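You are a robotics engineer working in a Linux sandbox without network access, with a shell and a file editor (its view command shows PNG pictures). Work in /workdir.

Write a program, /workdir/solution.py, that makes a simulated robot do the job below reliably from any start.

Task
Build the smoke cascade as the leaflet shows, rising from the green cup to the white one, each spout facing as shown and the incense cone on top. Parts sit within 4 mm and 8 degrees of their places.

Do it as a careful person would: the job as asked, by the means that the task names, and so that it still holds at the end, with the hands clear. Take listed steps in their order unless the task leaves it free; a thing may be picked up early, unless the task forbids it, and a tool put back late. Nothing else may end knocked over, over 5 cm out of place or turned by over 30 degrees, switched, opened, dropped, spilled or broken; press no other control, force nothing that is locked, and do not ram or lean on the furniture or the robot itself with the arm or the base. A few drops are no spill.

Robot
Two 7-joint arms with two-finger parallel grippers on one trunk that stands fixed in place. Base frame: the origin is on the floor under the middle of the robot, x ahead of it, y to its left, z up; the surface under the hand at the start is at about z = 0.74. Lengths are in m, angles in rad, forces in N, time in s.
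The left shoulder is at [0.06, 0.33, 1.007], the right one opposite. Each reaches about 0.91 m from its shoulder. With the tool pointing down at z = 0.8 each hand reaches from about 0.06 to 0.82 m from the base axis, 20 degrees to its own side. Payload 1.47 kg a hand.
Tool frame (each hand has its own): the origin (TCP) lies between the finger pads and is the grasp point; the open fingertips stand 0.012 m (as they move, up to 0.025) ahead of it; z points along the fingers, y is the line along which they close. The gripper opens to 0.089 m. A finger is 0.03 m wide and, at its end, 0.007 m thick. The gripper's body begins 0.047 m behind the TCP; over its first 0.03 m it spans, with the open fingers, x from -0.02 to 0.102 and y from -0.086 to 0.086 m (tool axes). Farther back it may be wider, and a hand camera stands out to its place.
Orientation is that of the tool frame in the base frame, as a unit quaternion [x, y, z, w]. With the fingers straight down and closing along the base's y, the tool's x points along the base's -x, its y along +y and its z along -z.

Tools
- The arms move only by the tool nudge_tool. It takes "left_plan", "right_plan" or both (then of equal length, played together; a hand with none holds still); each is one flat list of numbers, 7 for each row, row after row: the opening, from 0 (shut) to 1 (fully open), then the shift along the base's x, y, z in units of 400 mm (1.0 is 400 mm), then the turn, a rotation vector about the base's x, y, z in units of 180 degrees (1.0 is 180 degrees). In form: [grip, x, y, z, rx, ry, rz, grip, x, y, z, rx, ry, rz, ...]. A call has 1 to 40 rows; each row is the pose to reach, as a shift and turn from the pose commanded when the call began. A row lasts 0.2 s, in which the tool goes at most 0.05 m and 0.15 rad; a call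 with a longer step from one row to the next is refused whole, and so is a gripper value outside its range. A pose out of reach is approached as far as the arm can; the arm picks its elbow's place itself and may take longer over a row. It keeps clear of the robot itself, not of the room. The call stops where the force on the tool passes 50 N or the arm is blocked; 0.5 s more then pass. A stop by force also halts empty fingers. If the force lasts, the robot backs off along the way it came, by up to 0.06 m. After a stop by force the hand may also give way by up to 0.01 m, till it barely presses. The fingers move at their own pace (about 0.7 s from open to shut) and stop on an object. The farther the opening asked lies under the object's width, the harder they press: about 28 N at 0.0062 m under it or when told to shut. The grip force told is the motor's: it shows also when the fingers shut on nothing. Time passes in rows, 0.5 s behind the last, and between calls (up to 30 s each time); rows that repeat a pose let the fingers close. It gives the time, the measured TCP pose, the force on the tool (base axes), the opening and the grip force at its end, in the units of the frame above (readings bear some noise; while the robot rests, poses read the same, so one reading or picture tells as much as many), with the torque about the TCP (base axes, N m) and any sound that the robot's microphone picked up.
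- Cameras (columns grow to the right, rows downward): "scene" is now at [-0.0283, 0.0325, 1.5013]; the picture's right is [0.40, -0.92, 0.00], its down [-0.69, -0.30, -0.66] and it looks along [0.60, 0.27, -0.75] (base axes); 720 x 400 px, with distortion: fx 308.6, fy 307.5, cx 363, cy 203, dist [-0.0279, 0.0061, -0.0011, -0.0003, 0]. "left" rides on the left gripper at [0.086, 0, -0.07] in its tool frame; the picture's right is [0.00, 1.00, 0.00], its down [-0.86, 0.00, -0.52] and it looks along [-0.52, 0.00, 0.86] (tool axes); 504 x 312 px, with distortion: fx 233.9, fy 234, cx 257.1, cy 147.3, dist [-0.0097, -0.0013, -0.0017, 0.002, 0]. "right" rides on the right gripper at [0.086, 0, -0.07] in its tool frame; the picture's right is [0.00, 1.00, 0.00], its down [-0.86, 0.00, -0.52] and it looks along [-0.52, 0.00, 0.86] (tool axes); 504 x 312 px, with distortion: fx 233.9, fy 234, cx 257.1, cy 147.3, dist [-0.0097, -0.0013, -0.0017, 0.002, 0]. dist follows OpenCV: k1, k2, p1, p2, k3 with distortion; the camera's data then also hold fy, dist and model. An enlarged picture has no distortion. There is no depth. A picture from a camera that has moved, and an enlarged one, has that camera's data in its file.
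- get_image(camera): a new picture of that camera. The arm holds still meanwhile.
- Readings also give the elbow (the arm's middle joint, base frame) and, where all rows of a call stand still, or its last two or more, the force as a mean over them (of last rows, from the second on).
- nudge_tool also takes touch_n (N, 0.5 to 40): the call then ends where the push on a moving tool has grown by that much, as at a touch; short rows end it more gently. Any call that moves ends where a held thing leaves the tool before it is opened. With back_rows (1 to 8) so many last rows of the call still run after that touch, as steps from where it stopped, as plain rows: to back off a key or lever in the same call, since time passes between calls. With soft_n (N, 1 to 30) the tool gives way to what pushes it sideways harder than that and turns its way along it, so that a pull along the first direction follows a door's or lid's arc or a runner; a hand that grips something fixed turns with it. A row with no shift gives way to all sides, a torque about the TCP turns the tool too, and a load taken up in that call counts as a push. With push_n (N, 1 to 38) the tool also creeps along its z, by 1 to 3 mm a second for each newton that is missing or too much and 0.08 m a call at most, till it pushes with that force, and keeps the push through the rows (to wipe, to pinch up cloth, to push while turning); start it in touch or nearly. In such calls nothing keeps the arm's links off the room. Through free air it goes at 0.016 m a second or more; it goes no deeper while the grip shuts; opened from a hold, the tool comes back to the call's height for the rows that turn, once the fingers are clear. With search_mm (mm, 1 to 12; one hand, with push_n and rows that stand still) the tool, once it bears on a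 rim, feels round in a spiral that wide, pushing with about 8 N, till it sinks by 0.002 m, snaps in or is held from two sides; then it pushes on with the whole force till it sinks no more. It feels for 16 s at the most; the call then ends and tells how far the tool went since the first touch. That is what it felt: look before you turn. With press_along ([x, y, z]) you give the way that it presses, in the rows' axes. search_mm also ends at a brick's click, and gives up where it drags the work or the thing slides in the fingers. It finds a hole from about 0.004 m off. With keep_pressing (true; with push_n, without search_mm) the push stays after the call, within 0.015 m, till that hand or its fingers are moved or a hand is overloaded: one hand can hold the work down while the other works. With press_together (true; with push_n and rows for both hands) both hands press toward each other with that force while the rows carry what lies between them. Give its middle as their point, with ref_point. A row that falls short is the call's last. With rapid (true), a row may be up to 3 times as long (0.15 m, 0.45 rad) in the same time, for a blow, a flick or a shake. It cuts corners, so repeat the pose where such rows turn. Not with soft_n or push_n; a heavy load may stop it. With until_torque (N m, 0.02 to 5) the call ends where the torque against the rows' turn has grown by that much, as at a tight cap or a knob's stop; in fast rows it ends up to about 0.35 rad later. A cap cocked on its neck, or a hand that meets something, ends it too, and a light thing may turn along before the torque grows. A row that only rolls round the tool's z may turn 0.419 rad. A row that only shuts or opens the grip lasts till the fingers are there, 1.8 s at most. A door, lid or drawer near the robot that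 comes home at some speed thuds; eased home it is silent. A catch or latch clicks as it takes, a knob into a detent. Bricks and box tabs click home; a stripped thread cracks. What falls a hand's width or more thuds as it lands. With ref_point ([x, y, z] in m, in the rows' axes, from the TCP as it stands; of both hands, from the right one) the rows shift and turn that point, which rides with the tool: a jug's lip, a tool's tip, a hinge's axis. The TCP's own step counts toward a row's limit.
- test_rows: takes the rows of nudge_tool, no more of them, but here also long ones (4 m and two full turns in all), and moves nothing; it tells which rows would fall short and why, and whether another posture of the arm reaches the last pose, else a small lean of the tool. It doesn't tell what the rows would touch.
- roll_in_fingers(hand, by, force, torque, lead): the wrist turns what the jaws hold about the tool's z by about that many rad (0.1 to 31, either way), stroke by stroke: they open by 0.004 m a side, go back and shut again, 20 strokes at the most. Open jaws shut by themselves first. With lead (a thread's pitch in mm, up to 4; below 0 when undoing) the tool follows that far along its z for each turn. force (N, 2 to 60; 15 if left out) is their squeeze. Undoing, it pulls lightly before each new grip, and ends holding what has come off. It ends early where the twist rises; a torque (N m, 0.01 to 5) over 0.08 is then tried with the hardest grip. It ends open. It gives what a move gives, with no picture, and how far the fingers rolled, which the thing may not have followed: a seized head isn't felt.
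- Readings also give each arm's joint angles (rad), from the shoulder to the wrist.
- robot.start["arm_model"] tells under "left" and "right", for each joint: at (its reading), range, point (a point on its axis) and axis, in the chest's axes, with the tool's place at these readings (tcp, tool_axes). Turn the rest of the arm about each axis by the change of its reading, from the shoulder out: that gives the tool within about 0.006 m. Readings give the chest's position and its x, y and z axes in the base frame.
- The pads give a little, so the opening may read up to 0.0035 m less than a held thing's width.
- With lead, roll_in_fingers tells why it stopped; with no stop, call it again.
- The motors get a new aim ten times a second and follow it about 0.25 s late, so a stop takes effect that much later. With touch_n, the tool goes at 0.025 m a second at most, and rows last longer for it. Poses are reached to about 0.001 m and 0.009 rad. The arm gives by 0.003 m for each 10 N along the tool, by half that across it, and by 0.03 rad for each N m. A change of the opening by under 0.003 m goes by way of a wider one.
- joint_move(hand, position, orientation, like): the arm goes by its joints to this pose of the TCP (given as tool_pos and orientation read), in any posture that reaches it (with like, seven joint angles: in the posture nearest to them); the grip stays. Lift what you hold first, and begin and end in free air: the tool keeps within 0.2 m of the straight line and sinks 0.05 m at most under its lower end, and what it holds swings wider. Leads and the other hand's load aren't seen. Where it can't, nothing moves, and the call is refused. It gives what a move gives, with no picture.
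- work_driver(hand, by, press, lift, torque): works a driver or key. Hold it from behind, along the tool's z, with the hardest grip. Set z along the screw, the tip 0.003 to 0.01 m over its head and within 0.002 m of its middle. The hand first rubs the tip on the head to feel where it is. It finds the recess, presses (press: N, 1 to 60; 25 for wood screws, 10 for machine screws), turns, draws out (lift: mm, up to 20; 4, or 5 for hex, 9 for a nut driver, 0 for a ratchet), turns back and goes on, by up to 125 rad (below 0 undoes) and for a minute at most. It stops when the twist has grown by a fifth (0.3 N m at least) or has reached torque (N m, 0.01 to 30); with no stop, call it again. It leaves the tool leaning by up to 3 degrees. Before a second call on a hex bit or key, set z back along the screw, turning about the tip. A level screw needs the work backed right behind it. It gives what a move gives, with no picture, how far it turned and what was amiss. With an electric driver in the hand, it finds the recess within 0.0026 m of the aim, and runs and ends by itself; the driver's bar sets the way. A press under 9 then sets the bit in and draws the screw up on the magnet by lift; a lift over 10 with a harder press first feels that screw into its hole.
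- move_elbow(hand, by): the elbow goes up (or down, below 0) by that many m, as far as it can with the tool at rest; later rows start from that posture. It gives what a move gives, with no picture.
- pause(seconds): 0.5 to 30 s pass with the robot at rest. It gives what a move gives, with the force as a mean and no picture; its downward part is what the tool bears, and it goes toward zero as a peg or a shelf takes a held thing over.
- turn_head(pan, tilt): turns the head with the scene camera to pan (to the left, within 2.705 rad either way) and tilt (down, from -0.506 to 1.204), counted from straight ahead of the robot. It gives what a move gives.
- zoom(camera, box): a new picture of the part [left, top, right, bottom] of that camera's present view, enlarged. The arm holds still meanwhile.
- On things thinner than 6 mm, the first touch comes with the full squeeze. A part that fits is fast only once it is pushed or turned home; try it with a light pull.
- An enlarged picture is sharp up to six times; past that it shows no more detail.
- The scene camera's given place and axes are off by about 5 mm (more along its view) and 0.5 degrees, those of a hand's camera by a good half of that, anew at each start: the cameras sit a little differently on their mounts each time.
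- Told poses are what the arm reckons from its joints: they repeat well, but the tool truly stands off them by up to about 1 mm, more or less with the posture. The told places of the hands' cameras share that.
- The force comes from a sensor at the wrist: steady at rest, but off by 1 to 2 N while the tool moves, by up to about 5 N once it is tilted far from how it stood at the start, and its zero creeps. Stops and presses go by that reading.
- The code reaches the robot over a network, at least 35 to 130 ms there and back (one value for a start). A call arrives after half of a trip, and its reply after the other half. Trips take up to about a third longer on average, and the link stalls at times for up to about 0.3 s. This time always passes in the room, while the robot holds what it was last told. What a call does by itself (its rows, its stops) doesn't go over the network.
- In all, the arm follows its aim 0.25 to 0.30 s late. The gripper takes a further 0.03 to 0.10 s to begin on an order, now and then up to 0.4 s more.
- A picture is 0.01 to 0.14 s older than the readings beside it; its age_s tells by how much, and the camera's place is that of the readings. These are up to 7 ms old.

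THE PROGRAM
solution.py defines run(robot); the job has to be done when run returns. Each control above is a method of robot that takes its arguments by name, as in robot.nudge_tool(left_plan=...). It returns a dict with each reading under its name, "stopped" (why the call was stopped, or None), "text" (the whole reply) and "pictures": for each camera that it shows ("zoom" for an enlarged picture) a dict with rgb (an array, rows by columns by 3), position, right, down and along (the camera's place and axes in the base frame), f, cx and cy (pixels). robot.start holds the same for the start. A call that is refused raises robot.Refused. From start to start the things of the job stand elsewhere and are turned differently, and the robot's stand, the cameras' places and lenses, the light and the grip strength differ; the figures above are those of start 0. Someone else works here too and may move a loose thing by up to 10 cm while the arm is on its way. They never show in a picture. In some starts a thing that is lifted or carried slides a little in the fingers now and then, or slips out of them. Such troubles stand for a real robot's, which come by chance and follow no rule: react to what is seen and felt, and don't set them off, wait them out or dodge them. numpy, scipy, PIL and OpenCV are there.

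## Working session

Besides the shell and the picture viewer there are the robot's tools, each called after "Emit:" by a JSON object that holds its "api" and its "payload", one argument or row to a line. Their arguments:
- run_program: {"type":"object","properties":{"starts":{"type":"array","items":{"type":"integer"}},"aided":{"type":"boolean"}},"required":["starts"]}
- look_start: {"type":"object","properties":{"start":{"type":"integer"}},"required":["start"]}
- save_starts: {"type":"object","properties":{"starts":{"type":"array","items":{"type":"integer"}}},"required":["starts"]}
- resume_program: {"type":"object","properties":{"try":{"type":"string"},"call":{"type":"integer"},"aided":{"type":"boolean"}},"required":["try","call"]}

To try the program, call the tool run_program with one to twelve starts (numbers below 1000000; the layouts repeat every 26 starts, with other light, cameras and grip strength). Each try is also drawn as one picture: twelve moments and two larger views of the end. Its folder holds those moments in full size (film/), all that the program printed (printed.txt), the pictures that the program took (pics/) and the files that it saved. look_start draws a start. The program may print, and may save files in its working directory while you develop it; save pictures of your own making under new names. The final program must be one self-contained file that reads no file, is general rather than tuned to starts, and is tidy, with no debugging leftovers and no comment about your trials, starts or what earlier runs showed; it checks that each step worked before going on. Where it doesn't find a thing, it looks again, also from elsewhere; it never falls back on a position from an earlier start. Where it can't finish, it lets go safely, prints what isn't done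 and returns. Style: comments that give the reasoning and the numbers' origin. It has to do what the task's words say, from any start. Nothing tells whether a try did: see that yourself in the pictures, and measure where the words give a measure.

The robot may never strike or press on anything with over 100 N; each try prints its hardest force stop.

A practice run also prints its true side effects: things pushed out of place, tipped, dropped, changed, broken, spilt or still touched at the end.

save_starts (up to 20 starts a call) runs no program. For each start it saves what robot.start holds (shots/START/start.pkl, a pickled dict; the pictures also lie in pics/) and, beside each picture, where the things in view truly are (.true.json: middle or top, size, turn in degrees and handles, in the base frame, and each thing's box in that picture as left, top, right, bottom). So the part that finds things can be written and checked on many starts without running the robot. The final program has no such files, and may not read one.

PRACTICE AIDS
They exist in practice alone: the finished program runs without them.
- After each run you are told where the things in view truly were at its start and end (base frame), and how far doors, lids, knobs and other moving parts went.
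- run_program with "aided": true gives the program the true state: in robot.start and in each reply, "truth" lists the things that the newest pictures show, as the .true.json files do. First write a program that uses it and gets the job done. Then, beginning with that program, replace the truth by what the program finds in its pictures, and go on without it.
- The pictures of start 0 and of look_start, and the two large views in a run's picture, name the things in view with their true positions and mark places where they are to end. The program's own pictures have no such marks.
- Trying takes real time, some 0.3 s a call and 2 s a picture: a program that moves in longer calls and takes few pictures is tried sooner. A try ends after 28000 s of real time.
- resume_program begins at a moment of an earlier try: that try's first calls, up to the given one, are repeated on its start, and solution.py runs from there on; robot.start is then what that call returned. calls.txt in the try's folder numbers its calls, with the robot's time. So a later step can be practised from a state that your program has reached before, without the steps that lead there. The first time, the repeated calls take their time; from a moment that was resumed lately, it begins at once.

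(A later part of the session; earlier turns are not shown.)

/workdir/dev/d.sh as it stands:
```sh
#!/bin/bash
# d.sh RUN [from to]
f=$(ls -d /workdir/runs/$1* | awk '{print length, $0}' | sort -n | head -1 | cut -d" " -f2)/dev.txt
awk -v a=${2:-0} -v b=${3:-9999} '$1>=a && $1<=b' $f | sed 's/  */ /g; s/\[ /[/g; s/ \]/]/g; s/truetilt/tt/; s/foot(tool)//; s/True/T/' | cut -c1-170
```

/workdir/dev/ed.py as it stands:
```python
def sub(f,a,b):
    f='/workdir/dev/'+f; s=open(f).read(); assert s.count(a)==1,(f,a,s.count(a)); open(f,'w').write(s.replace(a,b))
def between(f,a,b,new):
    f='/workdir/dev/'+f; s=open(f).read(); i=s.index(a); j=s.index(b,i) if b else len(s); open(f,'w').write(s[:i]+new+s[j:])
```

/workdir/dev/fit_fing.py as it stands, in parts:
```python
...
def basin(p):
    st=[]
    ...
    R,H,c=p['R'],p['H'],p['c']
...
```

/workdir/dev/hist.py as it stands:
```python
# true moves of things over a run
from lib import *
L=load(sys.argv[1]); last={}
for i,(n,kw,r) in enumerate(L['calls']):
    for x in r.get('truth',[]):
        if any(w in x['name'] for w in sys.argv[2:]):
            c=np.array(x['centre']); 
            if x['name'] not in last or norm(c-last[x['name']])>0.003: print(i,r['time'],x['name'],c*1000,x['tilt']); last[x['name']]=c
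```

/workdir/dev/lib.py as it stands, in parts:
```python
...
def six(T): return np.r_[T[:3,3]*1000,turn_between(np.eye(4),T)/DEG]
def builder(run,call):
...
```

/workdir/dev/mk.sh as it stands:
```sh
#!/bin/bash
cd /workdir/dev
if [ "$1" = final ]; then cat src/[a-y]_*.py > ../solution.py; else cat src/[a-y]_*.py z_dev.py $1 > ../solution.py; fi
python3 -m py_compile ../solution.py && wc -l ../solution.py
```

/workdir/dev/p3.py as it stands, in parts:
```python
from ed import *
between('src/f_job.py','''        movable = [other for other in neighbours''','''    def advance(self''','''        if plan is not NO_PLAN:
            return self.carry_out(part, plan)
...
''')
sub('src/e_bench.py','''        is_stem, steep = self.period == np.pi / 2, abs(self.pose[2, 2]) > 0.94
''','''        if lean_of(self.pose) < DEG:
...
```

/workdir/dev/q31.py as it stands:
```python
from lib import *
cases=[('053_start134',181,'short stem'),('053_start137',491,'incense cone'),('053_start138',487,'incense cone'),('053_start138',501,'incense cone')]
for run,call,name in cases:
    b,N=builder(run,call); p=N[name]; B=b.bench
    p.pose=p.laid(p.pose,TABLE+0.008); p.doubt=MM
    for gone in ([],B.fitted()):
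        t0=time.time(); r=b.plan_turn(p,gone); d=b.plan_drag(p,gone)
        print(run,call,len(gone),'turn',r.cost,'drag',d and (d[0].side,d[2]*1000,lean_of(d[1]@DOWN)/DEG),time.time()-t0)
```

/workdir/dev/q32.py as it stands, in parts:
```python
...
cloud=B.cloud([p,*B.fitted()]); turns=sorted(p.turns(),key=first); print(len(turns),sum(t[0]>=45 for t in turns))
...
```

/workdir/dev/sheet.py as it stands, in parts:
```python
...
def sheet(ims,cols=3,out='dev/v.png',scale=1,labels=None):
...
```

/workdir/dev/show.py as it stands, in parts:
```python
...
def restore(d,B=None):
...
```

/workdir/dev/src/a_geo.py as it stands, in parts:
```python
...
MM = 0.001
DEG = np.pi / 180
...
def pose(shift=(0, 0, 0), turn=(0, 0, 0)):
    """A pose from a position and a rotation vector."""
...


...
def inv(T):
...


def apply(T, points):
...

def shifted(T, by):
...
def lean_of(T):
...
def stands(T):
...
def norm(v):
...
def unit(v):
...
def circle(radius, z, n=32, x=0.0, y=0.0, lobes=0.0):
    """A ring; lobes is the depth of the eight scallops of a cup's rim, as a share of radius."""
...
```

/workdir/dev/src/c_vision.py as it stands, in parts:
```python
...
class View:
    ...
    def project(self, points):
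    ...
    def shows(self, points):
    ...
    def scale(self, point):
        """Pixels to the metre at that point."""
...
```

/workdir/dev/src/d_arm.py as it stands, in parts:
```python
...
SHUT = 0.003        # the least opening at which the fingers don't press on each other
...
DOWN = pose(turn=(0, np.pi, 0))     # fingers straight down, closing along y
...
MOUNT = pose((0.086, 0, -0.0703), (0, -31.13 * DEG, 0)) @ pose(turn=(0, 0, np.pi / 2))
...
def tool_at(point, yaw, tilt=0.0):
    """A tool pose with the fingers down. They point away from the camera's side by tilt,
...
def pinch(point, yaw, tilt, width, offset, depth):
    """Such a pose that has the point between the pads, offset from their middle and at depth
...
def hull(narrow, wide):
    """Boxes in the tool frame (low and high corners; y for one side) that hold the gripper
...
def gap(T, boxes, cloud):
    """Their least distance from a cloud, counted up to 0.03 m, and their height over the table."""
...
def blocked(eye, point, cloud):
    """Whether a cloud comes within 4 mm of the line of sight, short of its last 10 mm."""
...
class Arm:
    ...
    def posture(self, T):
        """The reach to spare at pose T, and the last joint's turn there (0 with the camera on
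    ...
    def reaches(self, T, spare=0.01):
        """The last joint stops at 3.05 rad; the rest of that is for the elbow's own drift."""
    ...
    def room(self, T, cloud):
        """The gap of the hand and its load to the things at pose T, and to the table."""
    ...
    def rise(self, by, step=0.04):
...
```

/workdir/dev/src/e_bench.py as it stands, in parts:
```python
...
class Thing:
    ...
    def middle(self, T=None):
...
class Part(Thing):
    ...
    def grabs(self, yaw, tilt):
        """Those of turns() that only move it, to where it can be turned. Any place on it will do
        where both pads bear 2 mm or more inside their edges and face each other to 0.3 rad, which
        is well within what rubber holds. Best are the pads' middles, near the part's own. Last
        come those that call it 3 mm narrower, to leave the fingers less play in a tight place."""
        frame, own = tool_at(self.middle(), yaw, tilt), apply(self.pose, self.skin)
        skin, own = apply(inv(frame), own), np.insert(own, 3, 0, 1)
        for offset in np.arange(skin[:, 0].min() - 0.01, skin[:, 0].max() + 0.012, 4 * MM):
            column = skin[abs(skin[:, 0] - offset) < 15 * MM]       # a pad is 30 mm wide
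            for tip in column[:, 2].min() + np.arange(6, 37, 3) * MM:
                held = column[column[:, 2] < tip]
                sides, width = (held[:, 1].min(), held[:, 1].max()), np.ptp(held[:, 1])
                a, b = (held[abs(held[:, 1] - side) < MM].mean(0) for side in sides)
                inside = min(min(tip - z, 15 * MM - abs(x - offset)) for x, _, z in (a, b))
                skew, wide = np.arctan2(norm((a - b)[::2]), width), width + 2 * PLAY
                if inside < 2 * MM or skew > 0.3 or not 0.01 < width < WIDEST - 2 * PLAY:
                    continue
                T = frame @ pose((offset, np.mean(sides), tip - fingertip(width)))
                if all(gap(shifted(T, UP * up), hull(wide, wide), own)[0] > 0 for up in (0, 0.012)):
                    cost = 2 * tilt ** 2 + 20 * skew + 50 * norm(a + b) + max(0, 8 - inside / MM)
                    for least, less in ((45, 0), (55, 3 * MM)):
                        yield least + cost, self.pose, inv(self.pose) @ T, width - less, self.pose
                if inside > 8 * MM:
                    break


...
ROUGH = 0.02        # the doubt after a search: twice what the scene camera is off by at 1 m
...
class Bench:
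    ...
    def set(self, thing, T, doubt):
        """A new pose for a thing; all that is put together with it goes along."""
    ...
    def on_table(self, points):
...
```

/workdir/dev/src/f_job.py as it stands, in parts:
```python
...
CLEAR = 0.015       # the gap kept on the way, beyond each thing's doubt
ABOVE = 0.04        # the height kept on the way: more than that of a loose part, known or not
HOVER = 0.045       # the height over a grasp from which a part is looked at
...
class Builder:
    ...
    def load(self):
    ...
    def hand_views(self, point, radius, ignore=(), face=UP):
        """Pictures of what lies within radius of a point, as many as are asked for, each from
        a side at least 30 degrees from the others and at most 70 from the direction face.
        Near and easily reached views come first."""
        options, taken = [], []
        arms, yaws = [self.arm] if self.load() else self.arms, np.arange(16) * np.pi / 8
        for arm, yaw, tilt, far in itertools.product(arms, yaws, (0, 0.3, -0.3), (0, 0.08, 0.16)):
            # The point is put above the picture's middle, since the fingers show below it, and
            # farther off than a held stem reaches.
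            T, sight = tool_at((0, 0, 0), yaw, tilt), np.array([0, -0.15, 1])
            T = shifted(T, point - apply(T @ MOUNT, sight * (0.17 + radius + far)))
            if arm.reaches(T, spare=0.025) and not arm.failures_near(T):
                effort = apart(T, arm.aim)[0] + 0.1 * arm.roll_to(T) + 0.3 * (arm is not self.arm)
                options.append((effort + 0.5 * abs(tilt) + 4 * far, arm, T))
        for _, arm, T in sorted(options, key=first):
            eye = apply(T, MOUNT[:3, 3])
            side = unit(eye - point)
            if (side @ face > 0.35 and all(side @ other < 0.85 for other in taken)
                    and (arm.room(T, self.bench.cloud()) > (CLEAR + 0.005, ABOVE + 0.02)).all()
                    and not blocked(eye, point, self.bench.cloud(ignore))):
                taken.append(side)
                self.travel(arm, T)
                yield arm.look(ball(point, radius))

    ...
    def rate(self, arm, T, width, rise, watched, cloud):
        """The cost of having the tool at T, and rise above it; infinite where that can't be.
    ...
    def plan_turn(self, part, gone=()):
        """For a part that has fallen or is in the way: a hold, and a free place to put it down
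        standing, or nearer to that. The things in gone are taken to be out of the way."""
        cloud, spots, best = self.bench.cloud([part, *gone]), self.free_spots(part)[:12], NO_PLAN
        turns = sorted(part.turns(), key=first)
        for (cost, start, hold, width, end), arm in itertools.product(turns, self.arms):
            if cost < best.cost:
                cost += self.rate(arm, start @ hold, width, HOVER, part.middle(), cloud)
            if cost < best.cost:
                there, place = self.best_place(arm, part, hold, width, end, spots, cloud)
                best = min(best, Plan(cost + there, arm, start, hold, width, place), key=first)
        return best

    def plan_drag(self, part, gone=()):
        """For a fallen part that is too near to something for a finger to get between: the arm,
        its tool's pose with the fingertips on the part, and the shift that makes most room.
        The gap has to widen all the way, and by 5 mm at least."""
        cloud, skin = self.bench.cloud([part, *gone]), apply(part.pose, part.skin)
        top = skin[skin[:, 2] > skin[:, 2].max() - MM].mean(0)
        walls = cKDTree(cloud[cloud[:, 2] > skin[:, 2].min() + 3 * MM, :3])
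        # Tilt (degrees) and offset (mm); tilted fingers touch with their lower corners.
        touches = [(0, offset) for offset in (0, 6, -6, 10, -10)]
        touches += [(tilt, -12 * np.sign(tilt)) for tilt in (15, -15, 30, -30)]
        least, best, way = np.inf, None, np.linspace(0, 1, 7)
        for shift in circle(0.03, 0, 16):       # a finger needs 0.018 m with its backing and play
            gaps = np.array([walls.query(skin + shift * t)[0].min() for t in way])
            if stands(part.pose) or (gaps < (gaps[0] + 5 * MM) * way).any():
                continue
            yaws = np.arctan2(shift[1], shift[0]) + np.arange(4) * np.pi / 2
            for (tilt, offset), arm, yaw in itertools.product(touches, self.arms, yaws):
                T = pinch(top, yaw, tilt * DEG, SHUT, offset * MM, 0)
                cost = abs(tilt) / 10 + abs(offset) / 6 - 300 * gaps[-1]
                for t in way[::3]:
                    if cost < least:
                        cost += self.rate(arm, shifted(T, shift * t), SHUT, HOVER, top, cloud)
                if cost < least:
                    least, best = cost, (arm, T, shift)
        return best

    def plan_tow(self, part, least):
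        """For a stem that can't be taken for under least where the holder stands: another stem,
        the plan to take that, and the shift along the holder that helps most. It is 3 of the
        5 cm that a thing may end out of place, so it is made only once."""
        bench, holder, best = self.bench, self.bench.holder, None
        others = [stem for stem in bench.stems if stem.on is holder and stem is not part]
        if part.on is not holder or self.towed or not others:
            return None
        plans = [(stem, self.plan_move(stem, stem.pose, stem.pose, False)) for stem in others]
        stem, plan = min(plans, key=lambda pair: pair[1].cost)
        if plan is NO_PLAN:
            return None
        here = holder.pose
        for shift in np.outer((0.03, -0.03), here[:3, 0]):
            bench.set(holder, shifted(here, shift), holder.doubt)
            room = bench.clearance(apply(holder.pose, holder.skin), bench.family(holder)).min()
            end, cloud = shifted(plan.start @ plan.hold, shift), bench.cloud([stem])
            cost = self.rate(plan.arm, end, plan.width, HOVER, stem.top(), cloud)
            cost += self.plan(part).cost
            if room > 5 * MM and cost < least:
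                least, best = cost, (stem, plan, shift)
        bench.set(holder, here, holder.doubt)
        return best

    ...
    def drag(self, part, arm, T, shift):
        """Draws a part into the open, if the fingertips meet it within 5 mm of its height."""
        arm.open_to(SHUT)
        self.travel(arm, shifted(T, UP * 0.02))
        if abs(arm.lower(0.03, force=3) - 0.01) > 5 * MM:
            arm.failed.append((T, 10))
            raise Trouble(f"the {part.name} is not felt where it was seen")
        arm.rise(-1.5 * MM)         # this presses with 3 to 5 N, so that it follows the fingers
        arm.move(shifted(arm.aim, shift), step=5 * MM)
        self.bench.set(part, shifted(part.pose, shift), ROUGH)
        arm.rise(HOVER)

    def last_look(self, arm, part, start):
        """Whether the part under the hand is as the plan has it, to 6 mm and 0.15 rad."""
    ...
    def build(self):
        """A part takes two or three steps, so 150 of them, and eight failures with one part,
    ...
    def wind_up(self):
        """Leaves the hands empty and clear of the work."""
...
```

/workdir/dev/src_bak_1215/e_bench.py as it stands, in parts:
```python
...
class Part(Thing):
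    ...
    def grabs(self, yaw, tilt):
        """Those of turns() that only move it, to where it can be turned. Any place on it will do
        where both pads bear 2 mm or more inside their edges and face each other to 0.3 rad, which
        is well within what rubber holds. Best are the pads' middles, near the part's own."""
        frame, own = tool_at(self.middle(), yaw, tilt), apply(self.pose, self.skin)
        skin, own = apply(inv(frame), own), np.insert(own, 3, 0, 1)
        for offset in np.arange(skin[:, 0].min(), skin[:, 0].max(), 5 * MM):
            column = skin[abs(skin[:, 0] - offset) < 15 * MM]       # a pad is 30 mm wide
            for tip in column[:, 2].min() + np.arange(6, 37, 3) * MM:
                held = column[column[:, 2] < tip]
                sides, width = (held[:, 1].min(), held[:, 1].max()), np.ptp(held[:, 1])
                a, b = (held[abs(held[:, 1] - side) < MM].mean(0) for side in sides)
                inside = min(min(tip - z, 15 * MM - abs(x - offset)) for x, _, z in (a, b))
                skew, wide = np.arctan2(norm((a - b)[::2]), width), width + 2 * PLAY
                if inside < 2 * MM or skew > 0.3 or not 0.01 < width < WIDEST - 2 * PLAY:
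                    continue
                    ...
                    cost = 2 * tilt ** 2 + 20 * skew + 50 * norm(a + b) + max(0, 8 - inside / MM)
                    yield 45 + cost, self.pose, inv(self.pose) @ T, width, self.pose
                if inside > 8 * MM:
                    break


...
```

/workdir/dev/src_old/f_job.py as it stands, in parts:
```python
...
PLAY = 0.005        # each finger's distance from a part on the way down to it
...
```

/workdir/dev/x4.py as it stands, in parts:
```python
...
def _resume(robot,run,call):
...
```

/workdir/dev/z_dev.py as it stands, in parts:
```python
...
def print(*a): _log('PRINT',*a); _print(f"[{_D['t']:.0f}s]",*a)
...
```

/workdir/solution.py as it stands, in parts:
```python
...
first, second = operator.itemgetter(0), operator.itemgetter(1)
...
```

```bash
cd /workdir/dev; export OMP_NUM_THREADS=1 OPENBLAS_NUM_THREADS=1; python3 - <<'E'
from ed import *
sub('src/f_job.py','''        turns = sorted(part.turns(), key=first)
        for (cost, start, hold, width, end), arm in itertools.product(turns, self.arms):
''','''        # In a tight place, what is right next to the part rules out most of the holds quickly.
        near = cloud[norm(cloud[:, :3] - part.middle()) < part.radius + 0.02]
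        turns = [(cost, start, hold, width, end) for cost, start, hold, width, end in part.turns()
                 if gap(start @ hold, hull(width, width + 2 * PLAY), near)[0] > 0]
        turns.sort(key=first)
        for (cost, start, hold, width, end), arm in itertools.product(turns, self.arms):
''')
E
python3 q31.py;  python3 q32.py 053_start134 181 "short stem" | head -8;  python3 q32.py 053_start138 487 "incense cone" | head -8; python3 q32.py 053_start137 491 "incense cone" | head -8
```

```text
053_start134 181 0 turn inf drag None 6.093911409378052
053_start134 181 2 turn inf drag None 6.206633567810059
053_start137 491 0 turn inf drag None 4.755947113037109
053_start137 491 3 turn inf drag None 4.546809911727905
053_start138 487 0 turn inf drag ('right', array([-27.72,  11.48,   0.  ]), np.float64(0.0)) 5.074047803878784
053_start138 487 3 turn inf drag ('left', array([-27.72,  11.48,   0.  ]), np.float64(14.999999999999995)) 5.037940740585327
053_start138 501 0 turn 55.01430051135344 drag None 5.878650903701782
053_start138 501 3 turn 54.87925985198148 drag None 6.098564386367798
7588 7582
gap -0.1 cost 65.2 w 12.4 tilt 32 [np.True_, np.True_] [-0.11  4.7   9.27 15.57] 10.75219348941192
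gap -0.5 cost 55.2 w 15.4 tilt 32 [np.True_, np.True_] [-0.47  4.7   9.22 15.51] 10.704300354172801
gap -1.5 cost 64.4 w 12.4 tilt 32 [np.True_, np.True_] [-1.52  3.24  8.61 14.77] 9.975046918135998
gap -1.6 cost 54.4 w 15.4 tilt 32 [np.True_, np.True_] [-1.58  3.24  8.61 14.73] 9.92715378289688
gap -1.6 cost 65.5 w 13.0 tilt 32 [np.True_, np.True_] [-1.6   0.12  9.37 15.34] 10.763464965703129
gap -1.8 cost 64.7 w 12.4 tilt 16 [np.True_, np.True_] [-1.84  3.36 14.54 22.31] 12.030489482097506
gap -1.9 cost 66.3 w 9.1 tilt 48 [np.False_, np.True_] [-1.87  1.88  7.66 12.39] 15.257004941197527
6993 6984
gap -0.4 cost 55.4 w 14.7 tilt 0 [np.True_, np.True_] [-0.43  7.07 24.56 30.  ] 17.064890796660737
gap -0.4 cost 65.4 w 11.7 tilt 0 [np.True_, np.True_] [-0.43  7.07 24.63 30.  ] 17.130004986693258
gap -0.9 cost 54.1 w 16.4 tilt 0 [np.True_, np.True_] [-0.94  6.56 18.56 28.56] 11.064890796660842
gap -0.9 cost 64.1 w 13.4 tilt 0 [np.True_, np.True_] [-0.94  6.56 18.61 28.61] 11.10685888819174
gap -1.1 cost 54.1 w 16.4 tilt 0 [np.True_, np.True_] [-1.12  6.38 15.56 25.56] 8.06489079666084
gap -1.1 cost 64.1 w 13.4 tilt 0 [np.True_, np.True_] [-1.12  6.38 15.61 25.61] 8.106858888191738
gap -1.6 cost 62.4 w 12.0 tilt 0 [np.True_, np.True_] [-1.58  4.4  21.63 30.  ] 14.12598199936932
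7154 7144
gap -2.7 cost 53.4 w 37.3 tilt 0 [np.True_, np.True_] [-2.66  0.56 22.03 30.  ] 14.534195584402386
gap -2.7 cost 51.4 w 37.3 tilt 0 [np.True_, np.True_] [-2.72  0.36 19.03 29.03] 11.534195584402273
gap -2.8 cost 51.3 w 37.3 tilt 0 [np.True_, np.True_] [-2.77  0.25 16.03 26.03] 8.534195584402271
gap -2.9 cost 53.4 w 37.3 tilt 0 [np.True_, np.True_] [-2.85  0.64 22.03 30.  ] 14.534195584402276
gap -3.0 cost 50.9 w 37.3 tilt 0 [np.True_, np.True_] [-2.96  0.64 16.03 26.03] 8.534195584402271
gap -3.0 cost 51.1 w 37.3 tilt 0 [np.True_, np.True_] [-2.96  0.64 19.03 29.03] 11.534195584402385
gap -3.0 cost 51.3 w 37.3 tilt 0 [np.True_, np.True_] [-3.01  0.15 13.03 23.03] 5.534195584402268
```

```bash
cd /workdir/dev; export OMP_NUM_THREADS=1 OPENBLAS_NUM_THREADS=1; python3 - <<'E'
from ed import *
sub('src/e_bench.py','''Best are the pads' middles, near the part's own. Last
        come those that call it 3 mm narrower, to leave the fingers less play in a tight place."""''','''Best are the pads' middles, near the part's own."""''')
sub('src/e_bench.py','''                    for least, less in ((45, 0), (55, 3 * MM)):
                        yield least + cost, self.pose, inv(self.pose) @ T, width - less, self.pose
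''','''                    yield 45 + cost, self.pose, inv(self.pose) @ T, width, self.pose
''')
between('src/f_job.py','    def plan_drag(self, part, gone=()):','    def plan_tow(','''    def plan_drag(self, part, gone=()):
        """For a fallen part that is too near to something for a finger to get between: the arm,
        its tool's pose with the fingertips on the part, and the shift that makes most room.
        Round the touched place the gap has to widen all the way, and by 5 mm at least."""
        cloud, skin = self.bench.cloud([part, *gone]), apply(part.pose, part.skin)
        walls = cKDTree(cloud[cloud[:, 2] > skin[:, 2].min() + 3 * MM, :3])
        ridge = skin[skin[:, 2] > skin[:, 2].max() - 1.5 * MM]
        along = ridge @ part.pose[:3, 2]
        tops = [ridge[abs(along - at) <= reach].mean(0) for at, reach in (
            (along.mean(), np.inf), (along.min(), 0.01), (along.max(), 0.01))]  # middle and ends
        # Tilt (degrees) and offset (mm); tilted fingers touch with their lower corners.
        touches = [(0, offset) for offset in (0, 6, -6, 11, -11)]
        touches += [(tilt, -12 * np.sign(tilt)) for tilt in (15, -15, 30, -30)]
        # A finger needs 0.018 m with its backing and play.
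        shifts = np.vstack([circle(0.03, 0, 16), circle(0.018, 0, 16)])
        least, best, way = np.inf, None, np.linspace(0, 1, 7)
        for top, shift in itertools.product(tops, shifts):
            piece = skin[norm(skin - top) < 0.025]
            gaps = np.array([walls.query(piece + shift * t)[0].min() for t in way])
            if stands(part.pose) or (gaps < (gaps[0] + 5 * MM) * way).any():
                continue
            yaws = np.arctan2(shift[1], shift[0]) + np.arange(4) * np.pi / 2
            for (tilt, offset), arm, yaw in itertools.product(touches, self.arms, yaws):
                T = pinch(top, yaw, tilt * DEG, SHUT, offset * MM, 0)
                cost = abs(tilt) / 10 + abs(offset) / 6 - 300 * gaps[-1]
                for t in way[::3]:
                    if cost < least:
                        cost += self.rate(arm, shifted(T, shift * t), SHUT, HOVER, top, cloud)
                if cost < least:
                    least, best = cost, (arm, T, shift)
        return best

''')
E
python3 q31.py
```

```text
053_start134 181 0 turn inf drag ('left', array([-16.63,  -6.89,   0.  ]), np.float64(0.0)) 4.757704257965088
053_start134 181 2 turn inf drag ('left', array([-16.63,  -6.89,   0.  ]), np.float64(0.0)) 4.7410969734191895
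053_start137 491 0 turn inf drag ('right', array([30.,  0.,  0.]), np.float64(29.999999999999964)) 3.533480644226074
053_start137 491 3 turn inf drag ('left', array([30.,  0.,  0.]), np.float64(0.0)) 3.520012855529785
053_start138 487 0 turn inf drag ('right', array([-16.63,   6.89,   0.  ]), np.float64(0.0)) 4.334872007369995
053_start138 487 3 turn inf drag ('left', array([-16.63,   6.89,   0.  ]), np.float64(0.0)) 4.273218154907227
053_start138 501 0 turn 55.01430051135344 drag ('left', array([-18.,   0.,   0.]), np.float64(0.0)) 4.447577476501465
053_start138 501 3 turn 54.87925985198148 drag ('left', array([-18.,   0.,   0.]), np.float64(0.0)) 5.039954900741577
```

```bash
cd /workdir/dev; python3 - <<'E'
from ed import *
sub('src/f_job.py','''        self.bench.set(part, shifted(part.pose, shift), ROUGH)
        arm.rise(HOVER)
''','''        self.bench.set(part, shifted(part.pose, shift), ROUGH)
        arm.failed.append((T, 2))   # if this hasn't helped, another way is preferred
        arm.rise(HOVER)
''')
E
cat x4.py > x12.py; cat >> x12.py <<'E'
CASES=[('053_start134',181,281.8,'short stem'),('053_start137',460,832.4,'incense cone'),('053_start138',487,936.1,'incense cone'),('053_start137',366,556,'incense cone')]
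def _run(robot):
    run,call,_,name=min(CASES,key=lambda c:abs(c[2]-robot.start['time']))
    b=_resume(robot,run,call); p=[t for t in b.bench.parts if t.name==name][0]; p.doubt=ROUGH; b.shaken=True
    if 'cone' in name: b.hemmed_in=p
    try: b.build()
    except Trouble as e: print('Stopped',e)
    b.wind_up(); print([p.name for p in b.bench.parts if p.on is not p.support])
E
./mk.sh x12.py; sed -n 180,183p ../runs/053_start134/calls.txt | cut -c1-100
```

```text
2358 ../solution.py
180 281.8 s nudge_tool
181 281.8 s zoom
182 292.6 s nudge_tool
183 292.6 s zoom
```

Emit:
{"api": "resume_program", "payload": {
  "try": "053_start134",
  "call": 181,
  "aided": true
}}

```text
start 134: the program ran to its end; ended at 675 s after 278 calls; force stops 0; side effects: none; picture: runs/054_start134/film.png
truly, at the start (base frame, m): black basin middle [0.654, 0.03, 0.753], turned -89.0 degrees; shortest stem middle [0.677, 0.256, 0.773], turned -103.0 degrees; green spouted cup middle [0.601, -0.247, 0.756], turned -119.0 degrees; short stem middle [0.698, 0.345, 0.785], turned -103.0 degrees; yellow spouted cup middle [0.468, 0.01, 0.756], turned -93.0 degrees; long stem middle [0.667, 0.211, 0.797], turned -103.0 degrees; blue spouted cup middle [0.57, -0.141, 0.756], turned 161.0 degrees; longest stem middle [0.688, 0.301, 0.809], turned -103.0 degrees; white spouted cup middle [0.581, 0.291, 0.756], turned -24.0 degrees; brass cone collar middle [0.642, -0.364, 0.753], turned -153.0 degrees; incense cone middle [0.713, -0.121, 0.758], turned -159.0 degrees; raw paste bar middle [0.452, 0.845, 0.746], turned -90.0 degrees; raw paste bar middle [0.405, 0.845, 0.746], turned -90.0 degrees; raw paste bar middle [0.499, 0.845, 0.746], turned -90.0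 degrees; raw paste bar middle [0.546, 0.845, 0.746], turned -90.0 degrees; wooden punch middle [0.595, 0.845, 0.756], turned -90.0 degrees
truly, at the end (base frame, m): black basin middle [0.654, 0.03, 0.753], turned -89.0 degrees; shortest stem middle [0.637, -0.014, 0.773], turned -89.0 degrees; green spouted cup middle [0.631, -0.014, 0.803], turned -179.0 degrees; short stem middle [0.636, 0.029, 0.785], turned -88.0 degrees; yellow spouted cup middle [0.637, 0.023, 0.827], turned -89.0 degrees; long stem middle [0.681, 0.03, 0.797], turned -179.0 degrees; blue spouted cup middle [0.675, 0.03, 0.851], turned -179.0 degrees; longest stem middle [0.68, 0.074, 0.809], turned 1.0 degrees; white spouted cup middle [0.68, 0.068, 0.875], turned -88.0 degrees; brass cone collar middle [0.68, 0.075, 0.89], turned -130.0 degrees; incense cone middle [0.68, 0.075, 0.916], turned -136.0 degrees
[675s] []
```

Emit:
{"api": "resume_program", "payload": {
  "try": "053_start137",
  "call": 460,
  "aided": true
}}

```text
start 137: the program ran to its end; ended at 1377 s after 331 calls; force stops 0; side effects: none; picture: runs/055_start137/film.png
truly, at the start (base frame, m): black basin middle [0.566, 0.049, 0.753], turned 107.0 degrees; shortest stem middle [0.644, 0.259, 0.773], turned -120.0 degrees; green spouted cup middle [0.617, -0.211, 0.756], turned -166.0 degrees; short stem middle [0.69, 0.339, 0.785], turned -120.0 degrees; yellow spouted cup middle [0.508, 0.3, 0.756], turned 0.0 degrees; long stem middle [0.621, 0.219, 0.797], turned -120.0 degrees; blue spouted cup middle [0.758, -0.261, 0.756], turned -9.0 degrees; longest stem middle [0.667, 0.299, 0.809], turned -120.0 degrees; white spouted cup middle [0.551, 0.453, 0.756], turned -126.0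 degrees; brass cone collar middle [0.505, -0.14, 0.753], turned 9.0 degrees; incense cone middle [0.711, -0.015, 0.758], turned 49.0 degrees; raw paste bar middle [0.405, 0.895, 0.746], turned -90.0 degrees; raw paste bar middle [0.452, 0.895, 0.746], turned -90.0 degrees; raw paste bar middle [0.499, 0.895, 0.746], turned -90.0 degrees
truly, at the end (base frame, m): black basin middle [0.567, 0.05, 0.753], turned 107.0 degrees; shortest stem middle [0.571, 0.097, 0.773], turned -73.0 degrees; green spouted cup middle [0.577, 0.099, 0.803], turned 17.0 degrees; short stem middle [0.584, 0.055, 0.785], turned -163.0 degrees; yellow spouted cup middle [0.582, 0.061, 0.827], turned 107.0 degrees; long stem middle [0.542, 0.042, 0.797], turned 17.0 degrees; blue spouted cup middle [0.548, 0.044, 0.851], turned 17.0 degrees; longest stem middle [0.555, 0.0, 0.809], turned 107.0 degrees; white spouted cup middle [0.553, 0.006, 0.875], turned 107.0 degrees; brass cone collar middle [0.554, 0.001, 0.89], turned 5.0 degrees; incense cone middle [0.555, 0.0, 0.916], turned -28.0 degrees
[898s] Trying again: the incense cone is not felt where it was seen.
[1376s] []
```

Emit:
{"api": "resume_program", "payload": {
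  "try": "053_start138",
  "call": 487,
  "aided": true
}}

```text
start 138: the program ran to its end; ended at 1497 s after 336 calls; force stops 0; side effects: none; picture: runs/056_start138/film.png
truly, at the start (base frame, m): black basin middle [0.566, -0.036, 0.753], turned -28.0 degrees; shortest stem middle [0.608, 0.195, 0.773], turned -93.0 degrees; green spouted cup middle [0.674, -0.346, 0.756], turned 147.0 degrees; short stem middle [0.613, 0.287, 0.785], turned -93.0 degrees; yellow spouted cup middle [0.478, 0.306, 0.756], turned -24.0 degrees; long stem middle [0.605, 0.149, 0.797], turned -93.0 degrees; blue spouted cup middle [0.386, -0.058, 0.756], turned -28.0 degrees; longest stem middle [0.61, 0.241, 0.809], turned -93.0 degrees; white spouted cup middle [0.554, 0.402, 0.756], turned -65.0 degrees; brass cone collar middle [0.579, -0.248, 0.753], turned 141.0 degrees; incense cone middle [0.391, -0.226, 0.758], turned 178.0 degrees; stem holder middle [0.609, 0.218, 0.752], turned -93.0 degrees; leaflet middle [0.81, 0.085, 0.873], turned -89.0 degrees
truly, at the end (base frame, m): black basin middle [0.564, -0.035, 0.753], turned -28.0 degrees; shortest stem middle [0.594, -0.072, 0.773], turned -118.0 degrees; green spouted cup middle [0.591, -0.078, 0.803], turned -118.0 degrees; short stem middle [0.556, -0.051, 0.785], turned -119.0 degrees; yellow spouted cup middle [0.561, -0.054, 0.827], turned -28.0 degrees; long stem middle [0.576, -0.012, 0.797], turned -28.0 degrees; blue spouted cup middle [0.573, -0.018, 0.851], turned -118.0 degrees; longest stem middle [0.538, 0.009, 0.809], turned 62.0 degrees; white spouted cup middle [0.543, 0.006, 0.875], turned -28.0 degrees; brass cone collar middle [0.539, 0.009, 0.89],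 turned -180.0 degrees; incense cone middle [0.539, 0.009, 0.916], turned -41.0 degrees
[968s] Trying again: the hand met something on its way down to the incense cone.
[1497s] []
```

```bash
cd /workdir/dev; for r in 054_start134 055_start137 056_start138; do echo == $r; ./d.sh $r | grep -E "PLAN|PRINT|DROP|STOP|pin |lower" | head -22 | cut -c1-130; done
```

```text
== 054_start134
 287.4 #4 v2 pin short stem T 2.8s lean90 up8.0 err [0.1 -0.4 -0.2] 40.8 tt 90 74:0.52 79:0.55 102:0.52 76:0.51 90:0.69 79:0.52 10
 287.4 #4 PLAN short stem NONE 3.6s
 287.4 #4 PLAN drag short stem left [-16.6 -6.9 0.]
 303.0 #8 lower 30.0 left 11.0 F[0.0, -0.3, 0.8] touch side[0. 0.7]
 312.9 #15 v6 pin short stem T 3.3s lean90 up8.0 err [0.2 0.3 0.2] -1.7 tt 90 90:0.43 90:0.71 111:0.27 93:0.57 71:0.33 83:0.61 109
 312.9 #15 PLAN short stem left c60.4 w12 tilt-16 post[56.7 -2.1] -> [523.2 123.1] tilt-16 lean90 4.1s
 331.7 #20 lower 25.0 left 3.5 F[-0.7, -0.2, 0.8] touch side[0.1 0.6]
 341.4 #26 lower 30.0 left 9.6 F[-0.3, 0.0, 0.5] touch side[0. 0.]
 351.0 #33 v8 pin short stem T 1.6s lean90 up0.0 err [-0.1 0.1 0.] 0.1 tt 90 90:0.83 90:0.83 90:0.83 90:0.83 90:0.83 86:0.65 90:0.
 351.0 #33 PLAN short stem left c7.4 w12 tilt-48 post[173.4 1.7] -> [520. 160.] tilt42 lean0 3.4s
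 363.1 #37 lower 25.0 left 0.2 F[0.8, -0.8, 0.1] side[0.4 0.2]
 374.5 #43 lower 30.0 left 11.3 F[-0.3, 0.0, 1.1] touch side[0.1 0.4]
 392.8 #52 PLAN short stem left c0.7 w12 tilt0 post[222.4 -0.9] 0.0s
 399.6 #56 lower 25.0 left 0.2 F[0.0, -0.5, 0.4] side[0.7 0.4]
 427.1 #82 PLAN yellow cup left c0.1 w52 tilt0 post[209.3 -1.8] 0.0s
 434.2 #87 lower 25.0 left -0.2 F[-0.1, -0.5, 0.5] side[-0.2 0.6]
 455.2 #107 PLAN long stem left c1.6 w12 tilt-8 post[99.3 -1.6] 0.1s
 462.9 #112 lower 25.0 left 0.3 F[-0.2, -0.3, 0.3] side[0.4 0.5]
 489.4 #137 PLAN blue cup left c0.9 w48 tilt-8 post[61.5 -0.] 0.0s
 498.4 #143 lower 25.0 left -0.5 F[-0.2, -0.3, 0.3] side[0.2 0.5]
 518.9 #162 PLAN longest stem left c1.0 w12 tilt0 post[84.1 0.2] 0.1s
 527.8 #167 lower 25.0 left 0.3 F[-0.1, -0.2, 0.3] side[-0.2 0.8]
== 055_start137
 840.6 #5 v2 pin incense cone T 2.1s lean88 up8.0 err [0.4 1.3 0.1] -0.0 tt 90 51:0.66 107:0.71 108:0.71 51:0.67 88:0.85 88:0.24 4
 840.6 #5 PLAN incense cone NONE 2.5s
 840.6 #5 PLAN drag incense cone right [30. 0. 0.]
 864.4 #11 lower 30.0 left 12.3 F[-0.5, 0.4, 0.7] touch side[1.1 1.]
 876.8 #19 v6 pin incense cone T 2.5s lean54 up8.0 err [2.5 1.1 8.9] 0.0 tt 90 86:0.53 102:0.69 101:0.69 54:0.70 101:0.69 97:0.14 
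 876.8 #19 PLAN incense cone NONE 1.5s
 876.8 #19 PLAN drag incense cone left [27.7 -11.5 0.]
 898.2 #25 lower 30.0 left 2.1 F[-0.2, 0.2, 1.3] touch side[0.1 0.3]
 898.2 #25 PRINT Trying again: the incense cone is not felt where it was seen.
 905.0 #30 v10 pin incense cone T 2.2s lean88 up8.0 err [-0.2 1.2 0.3] -0.0 tt 90 54:0.62 103:0.61 49:0.62 88:0.86 107:0.64 98:0.6
 905.0 #30 PLAN incense cone NONE 2.6s
 905.0 #30 PLAN drag incense cone right [18. 0. 0.]
 927.0 #36 lower 30.0 left 12.2 F[-0.4, 0.2, 0.8] touch side[-0.4 0.]
 938.5 #44 v14 pin incense cone T 2.5s lean88 up8.0 err [1.1 -0.9 1.2] -0.0 tt 90 62:0.56 68:0.57 88:0.73 103:0.52 67:0.57 62:0.56
 938.5 #44 PLAN incense cone NONE 2.5s
 938.5 #44 PLAN drag incense cone right [27.7 -11.5 0.]
 952.0 #48 lower 30.0 left 10.5 F[0.1, 0.2, 1.1] touch side[0.3 -0.7]
 962.4 #55 v18 pin incense cone T 2.2s lean65 up-1.9 err [4.7 -0.6 -10.3] -0.0 tt 62 73:0.26 65:0.76 93:0.50 68:0.76 81:0.16 111:0
 962.4 #55 PLAN incense cone NONE 2.1s
 962.4 #55 PLAN incense cone left c62.8 w13 tilt32 post[184. 2.] -> [514.8 455.7] tilt32 lean65 2.3s
 962.4 #55 PLAN incense cone NONE 2.1s
 962.4 #55 PLAN incense cone left c62.8 w13 tilt32 post[184. 2.] -> [514.8 455.7] tilt32 lean65 2.3s
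== 056_start138
 944.4 #5 v2 pin incense cone T 2.5s lean88 up8.0 err [-0.5 0.6 0.] 0.0 tt 90 88:0.82 88:0.82 73:0.71 110:0.22 95:0.45 110:0.22 11
 944.4 #5 PLAN incense cone right c58.3 w13 tilt-16 post[191.3 -0.1] -> [638. -181.8] tilt-16 lean88 3.2s
 967.6 #13 lower 25.0 left 8.3 F[0.3, 0.4, -0.5] touch side[0.8 -0.3]
 967.6 #13 PRINT Trying again: the hand met something on its way down to the incense cone.
 974.9 #18 v6 pin incense cone T 2.4s lean88 up8.0 err [-0.2 -0.1 -0.] -0.0 tt 90 89:0.84 83:0.75 88:0.84 88:0.84 94:0.72 89:0.84 
 974.9 #18 PLAN incense cone NONE 2.7s
 974.9 #18 PLAN drag incense cone right [-16.6 6.9 0.]
 987.8 #22 lower 30.0 left 10.3 F[0.2, 0.5, -0.2] touch side[-0.1 0.4]
 997.5 #29 v10 pin incense cone T 2.4s lean89 up8.0 err [-0.1 -0.1 -0.3] -0.0 tt 90 89:0.87 89:0.87 89:0.87 89:0.87 89:0.87 89:0.8
 997.5 #29 PLAN incense cone NONE 2.5s
 997.5 #29 PLAN drag incense cone right [-21.2 -21.2 0.]
1011.9 #33 lower 30.0 left 10.2 F[0.3, 0.5, 0.2] touch side[0. 0.4]
1021.8 #40 v14 pin incense cone T 2.6s lean90 up8.0 err [-0.6 -0.1 -0.5] -0.0 tt 90 75:0.20 90:0.82 66:0.38 92:0.23 90:0.82 65:0.3
1021.8 #40 PLAN incense cone NONE 2.6s
1021.8 #40 PLAN drag incense cone right [-27.7 11.5 0.]
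1037.4 #44 lower 30.0 left 10.7 F[0.3, 0.4, 0.3] touch side[0.5 0.8]
1047.6 #51 v18 pin incense cone False 2.3s lean55 up-1.8 err [-1.3 -3. -1.1] 0.0 tt 90 77:0.11 68:0.32 89:0.19 89:0.17 55:0.39 71:
1063.2 #57 v23 pin incense cone T 2.4s lean89 up8.0 err [0.6 -0.3 -0.3] -0.0 tt 90 78:0.60 89:0.85 107:0.36 91:0.27 89:0.85 90:0.8
1063.2 #57 PLAN incense cone NONE 2.7s
1063.2 #57 PLAN drag incense cone left [-30. 0. 0.]
1089.1 #63 lower 30.0 left 11.5 F[-0.1, -0.9, 0.7] touch side[0.6 0.7]
1099.7 #70 v27 pin incense cone T 2.5s lean88 up8.0 err [0.1 0.6 0.1] -0.0 tt 90 79:0.13 88:0.84 88:0.84 88:0.84 71:0.39 79:0.42 8
```

```bash
cd /workdir/dev; for r in 055_start137 056_start138; do echo == $r; ./d.sh $r 962 1400| grep -E "PLAN|PRINT|DROP|STOP|pin " | cut -c1-110 | uniq | tail -n +8 | head -24; done; python3 hist.py 056_start138 incense | head -12;  python3 hist.py 055_start137 incense | head
```

```text
== 055_start137
 962.4 #55 PLAN short stem right c1.2 w12 tilt0 post[71.1 1.9] -> [640. -200.] tilt0 lean0 8.7s
1031.5 #74 v23 pin incense cone T 2.2s lean61 up8.0 err [0.9 -1. 0.4] 0.0 tt 62 53:0.64 59:0.60 61:0.90 74:0.5
1031.5 #74 PLAN incense cone right c12.9 w15 tilt-42 post[217.3 0.6] -> [720. -243.8] tilt7 lean12 1.7s
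1075.2 #97 PLAN short stem right c0.9 w12 tilt0 post[122.4 -0.1] 0.0s
1117.6 #131 PLAN yellow cup left c0.1 w52 tilt0 post[223.7 0.3] 0.0s
1145.3 #155 PLAN long stem left c1.0 w12 tilt0 post[160.9 0.2] 0.0s
1182.7 #184 PLAN blue cup right c0.6 w48 tilt0 post[196.9 0.4] 0.0s
1222.0 #212 PLAN longest stem right c0.6 w12 tilt0 post[95.3 0.] 0.0s
1262.0 #246 PLAN white cup right c0.2 w45 tilt0 post[48.7 1.3] 0.0s
1294.7 #274 PLAN collar right c0.0 w24 tilt0 post[195.6 1.5] 0.1s
1330.3 #303 PLAN incense cone right c0.9 w15 tilt0 post[59.6 1.3] 0.2s
1376.5 #331 PRINT []
== 056_start138
1021.8 #40 v14 pin incense cone T 2.6s lean90 up8.0 err [-0.6 -0.1 -0.5] -0.0 tt 90 75:0.20 90:0.82 66:0.38 92
1021.8 #40 PLAN incense cone NONE 2.6s
1021.8 #40 PLAN drag incense cone right [-27.7 11.5 0.]
1047.6 #51 v18 pin incense cone False 2.3s lean55 up-1.8 err [-1.3 -3. -1.1] 0.0 tt 90 77:0.11 68:0.32 89:0.19
1063.2 #57 v23 pin incense cone T 2.4s lean89 up8.0 err [0.6 -0.3 -0.3] -0.0 tt 90 78:0.60 89:0.85 107:0.36 91
1063.2 #57 PLAN incense cone NONE 2.7s
1063.2 #57 PLAN drag incense cone left [-30. 0. 0.]
1099.7 #70 v27 pin incense cone T 2.5s lean88 up8.0 err [0.1 0.6 0.1] -0.0 tt 90 79:0.13 88:0.84 88:0.84 88:0.
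1099.7 #70 PLAN incense cone NONE 2.6s
1099.7 #70 PLAN drag incense cone left [-12.7 -12.7 0.]
1123.5 #82 v31 pin incense cone T 2.5s lean88 up8.0 err [-0.5 0.3 0.1] 0.0 tt 90 90:0.14 88:0.87 88:0.87 37:0.
1123.5 #82 PLAN incense cone NONE 2.6s
1123.5 #82 PLAN drag incense cone right [-16.6 6.9 0.]
1155.7 #95 v35 pin incense cone T 2.6s lean89 up8.0 err [-0.1 0.1 -0.1] 0.0 tt 90 89:0.88 89:0.88 72:0.64 89:0
1155.7 #95 PLAN incense cone NONE 2.5s
1155.7 #95 PLAN drag incense cone left [-18. 0. 0.]
1187.4 #108 v39 pin incense cone T 2.4s lean88 up8.0 err [-0.3 0.3 1.1] 0.0 tt 90 89:0.88 89:0.88 89:0.88 89:0
1187.4 #108 PLAN incense cone left c11.6 w15 tilt-48 post[175. 1.6] -> [520. 280.] tilt40 lean0 2.6s
1233.3 #129 PLAN yellow cup left c0.4 w52 tilt0 post[116.4 -0.6] 0.0s
1265.6 #156 PLAN long stem right c1.2 w12 tilt0 post[215.9 0.3] 0.1s
1311.0 #193 PLAN blue cup right c0.1 w48 tilt0 post[107.9 0.1] 0.0s
1340.8 #219 PLAN longest stem right c0.6 w12 tilt0 post[122.9 -0.1] 0.0s
1379.9 #252 PLAN white cup right c0.1 w45 tilt0 post[222.8 -1.4] 0.0s
0 937.7 incense cone [545. -33. 756.] 90
23 990.5 incense cone [539. -25. 756.] 90
34 1014.8 incense cone [545. -33. 756.] 90
63 1090.1 incense cone [542. -33. 755.] 90
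64 1092.8 incense cone [530. -30. 755.] 90
75 1115.2 incense cone [537. -33. 756.] 90
89 1148.6 incense cone [528. -30. 755.] 99
102 1180.3 incense cone [519. -31. 755.] 90
115 1208.9 incense cone [518. -33. 784.] 90
116 1210.9 incense cone [518. -32. 834.] 90
117 1217.1 incense cone [520. 281. 855.] 2
118 1218.2 incense cone [520. 281. 775.] 2
0 834.0 incense cone [556.  24. 756.] 90
12 867.5 incense cone [562.  22. 757.] 105
13 868.7 incense cone [565.  21. 756.] 90
37 929.6 incense cone [570.  22. 759.] 77
38 930.8 incense cone [569.  21. 755.] 90
49 955.1 incense cone [577.  13. 763.] 62
80 1046.8 incense cone [577.  12. 790.] 62
81 1050.1 incense cone [578.  12. 961.] 62
82 1054.1 incense cone [ 720. -241.  949.] 12
83 1055.9 incense cone [ 719. -241.  778.] 12
```

```bash
cd /workdir/dev; export OMP_NUM_THREADS=1 OPENBLAS_NUM_THREADS=1; cat > q35.py <<'E'
from show import *
b,N=builder('053_start136',580); B=b.bench; c=np.array([0.812,-0.128,0.751])
print(apply(inv(B.leaflet.pose),c), B.on_table(c[None]), six(B.leaflet.pose), B.basin.middle(), [norm(c-a.shoulder) for a in b.arms])
V=load('053_start136')['vis']; ims=[]; labs=[]
for i,d in enumerate(V):
    if d['t']>1046 and d['t']<1170 and d['kind'] in('find','pin'):
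        _,_,v=restore(d,B)
        if v.shows(c[None])[0]:
            u=v.project(c); im=v.rgb.astype(np.uint8).copy(); cv2.circle(im,tuple(int(x) for x in u),int(0.03*v.scale(c)),(255,0,0),1); ims.append(cv2.resize(im,(504,int(504*im.shape[0]/im.shape[1])))); labs.append(f"{i} {d['kind']}")
print(labs); sheet(ims[:6],3,'/workdir/dev/v.png',labels=labs[:6])
E
python3 q35.py; ./d.sh 053_start136 1046 1165 | grep -E "find|pin" | cut -c1-120
```

```text
[ 0.13 -0.23  0.01] [ True] [688.98 103.37 740.     0.    -0.    -2.02] [0.55 0.08 0.75] [np.float64(0.9169536520457291), np.float64(0.8196609054969012)]
['132 find', '135 find', '137 find']
1051.1 #578 v129 pin collar False 1.0s lean107 up28.8 err [-49.5 -83.7 33.3] 0.0 tt 89 2:0.01 107:0.03 155:0.01 91:0.00 
1054.8 #580 v131 find collar False 0.6s 
1064.6 #583 v132 find collar False 1.5s 
1072.3 #590 v136 find collar T 8.3s lean134 err [-13.9 -0.8 7.1] 0.0 tt 89
1088.9 #595 v137 find collar T 2.6s lean90 err [-0.4 1.3 2.2] -0.0 tt 89
1094.0 #599 v138 find collar False 1.1s 
1097.3 #601 v139 find collar False 0.8s 
1100.5 #603 v140 find collar False 0.8s 
1104.6 #605 v141 find collar False 1.2s 
1108.2 #607 v142 find collar T 3.5s lean147 
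1118.3 #611 v145 pin collar False 3.3s lean122 up61.9 156:0.26 66:0.29 134:0.38 124:0.29 77:0.26 122:0.41 65:0.26 121:0.
1124.3 #613 v147 find collar False 0.9s 
1127.6 #615 v148 find collar False 0.8s 
1132.0 #617 v149 find collar False 0.7s 
1143.2 #621 v150 find collar False 1.0s 
1146.2 #623 v151 find collar False 1.2s 
1149.9 #625 v152 find collar False 1.7s 
1154.1 #627 v153 find collar False 0.8s 
1157.0 #629 v154 find collar False 1.0s 
1160.4 #631 v155 find collar False 0.9s 
```

View /workdir/dev/v.png

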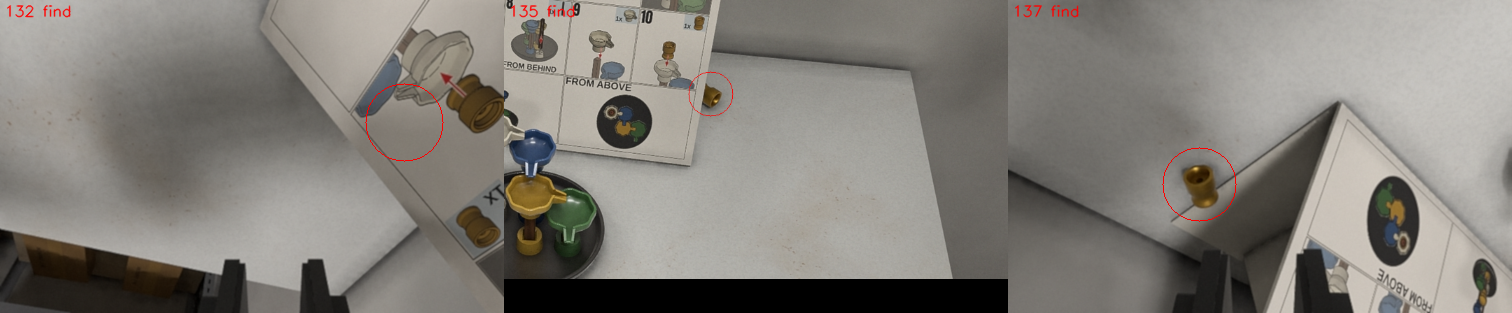

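```bash
cd /workdir/dev; export OMP_NUM_THREADS=1 OPENBLAS_NUM_THREADS=1; cat > q36.py <<'E'
from show import *
b,N=builder('053_start136',580); B=b.bench; p=N['collar']
V=load('053_start136')['vis']; p.pose=V[137]['out']; p.doubt=MM
r=b.plan_turn(p); d=b.plan_drag(p); print(r.cost,r.arm and (r.arm.side,lean_of(r.start@r.hold@DOWN)/DEG,r.arm.posture(r.start@r.hold)),d and (d[0].side,d[2]))
p.doubt=ROUGH; point,radius=p.middle(),p.radius+0.03
for arm,yaw,tilt,far in itertools.product(b.arms,np.arange(16)*np.pi/8,(0,0.3,-0.3,0.6,-0.6),(0,0.08,0.16)):
    T,sight=tool_at((0,0,0),yaw,tilt),np.array([0,-0.15,1]); T=shifted(T,point-apply(T@MOUNT,sight*(0.17+radius+far)))
    if arm.reaches(T,spare=0.025):
        eye=apply(T,MOUNT[:3,3]); room=arm.room(T,B.cloud()); bl=blocked(eye,point,B.cloud([p]))
        if (room>(CLEAR+0.005,ABOVE+0.02)).all() and not bl: print(arm.side,round(yaw/DEG),tilt,far,unit(eye-point),room)
E
python3 q36.py
```

```text
57.355980698219405 ('right', np.float64(32.00000000000003), (np.float64(0.029320966864540554), np.float64(2.0082771701432787))) ('right', array([-0.01, -0.03,  0.  ]))
left 0 0.6 0.08 [-0.84  0.    0.54] [0.03 0.14]
left 0 0.6 0.16 [-0.84  0.    0.54] [0.03 0.19]
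right 0 0.6 0.16 [-0.84  0.    0.54] [0.03 0.19]
right 45 0.3 0.08 [-0.45 -0.45  0.77] [0.03 0.18]
right 45 0.3 0.16 [-0.45 -0.45  0.77] [0.03 0.24]
right 45 0.6 0 [-0.59 -0.59  0.54] [0.03 0.1 ]
right 45 0.6 0.08 [-0.59 -0.59  0.54] [0.03 0.14]
right 45 0.6 0.16 [-0.59 -0.59  0.54] [0.03 0.19]
right 68 0.6 0 [-0.32 -0.77  0.54] [0.03 0.1 ]
right 68 0.6 0.08 [-0.32 -0.77  0.54] [0.03 0.14]
right 68 0.6 0.16 [-0.32 -0.77  0.54] [0.03 0.19]
right 180 -0.6 0.08 [-0.2   0.    0.98] [0.03 0.18]
right 180 -0.6 0.16 [-0.2   0.    0.98] [0.03 0.26]
right 202 -0.6 0.08 [-0.19 -0.08  0.98] [0.03 0.18]
right 202 -0.6 0.16 [-0.19 -0.08  0.98] [0.03 0.26]
right 225 -0.6 0.08 [-0.14 -0.14  0.98] [0.03 0.18]
right 225 -0.6 0.16 [-0.14 -0.14  0.98] [0.03 0.26]
right 247 -0.6 0 [-0.08 -0.19  0.98] [0.02 0.1 ]
right 247 -0.6 0.08 [-0.08 -0.19  0.98] [0.03 0.18]
right 247 -0.6 0.16 [-0.08 -0.19  0.98] [0.03 0.26]
```

```bash
cd /workdir/dev; python3 - <<'E'
from ed import *
sub('src/f_job.py','''        Near and easily reached views come first."""
        options, taken = [], []
        arms, yaws = [self.arm] if self.load() else self.arms, np.arange(16) * np.pi / 8
        for arm, yaw, tilt, far in itertools.product(arms, yaws, (0, 0.3, -0.3), (0, 0.08, 0.16)):
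''','''        Near and easily reached views come first, those with a much tilted hand last."""
        options, taken, tilts = [], [], (0, 0.3, -0.3, 0.6, -0.6)
        arms, yaws = [self.arm] if self.load() else self.arms, np.arange(16) * np.pi / 8
        for arm, yaw, tilt, far in itertools.product(arms, yaws, tilts, (0, 0.08, 0.16)):
''')
sub('src/f_job.py','options.append((effort + 0.5 * abs(tilt) + 4 * far, arm, T))','options.append((effort + 6 * abs(tilt) ** 3 + 4 * far, arm, T))')
E
awk 'length>100' src/*.py; ./mk.sh final; grep -nE "truth|pickle|open\(|_log|start [0-9]|trial" ../solution.py; python3 -m pyflakes ../solution.py 2>&1 | head; diff final_v2.py ../solution.py | grep -c '^[<>]'
```

```text
2229 ../solution.py
python3.13: No module named pyflakes
165
```

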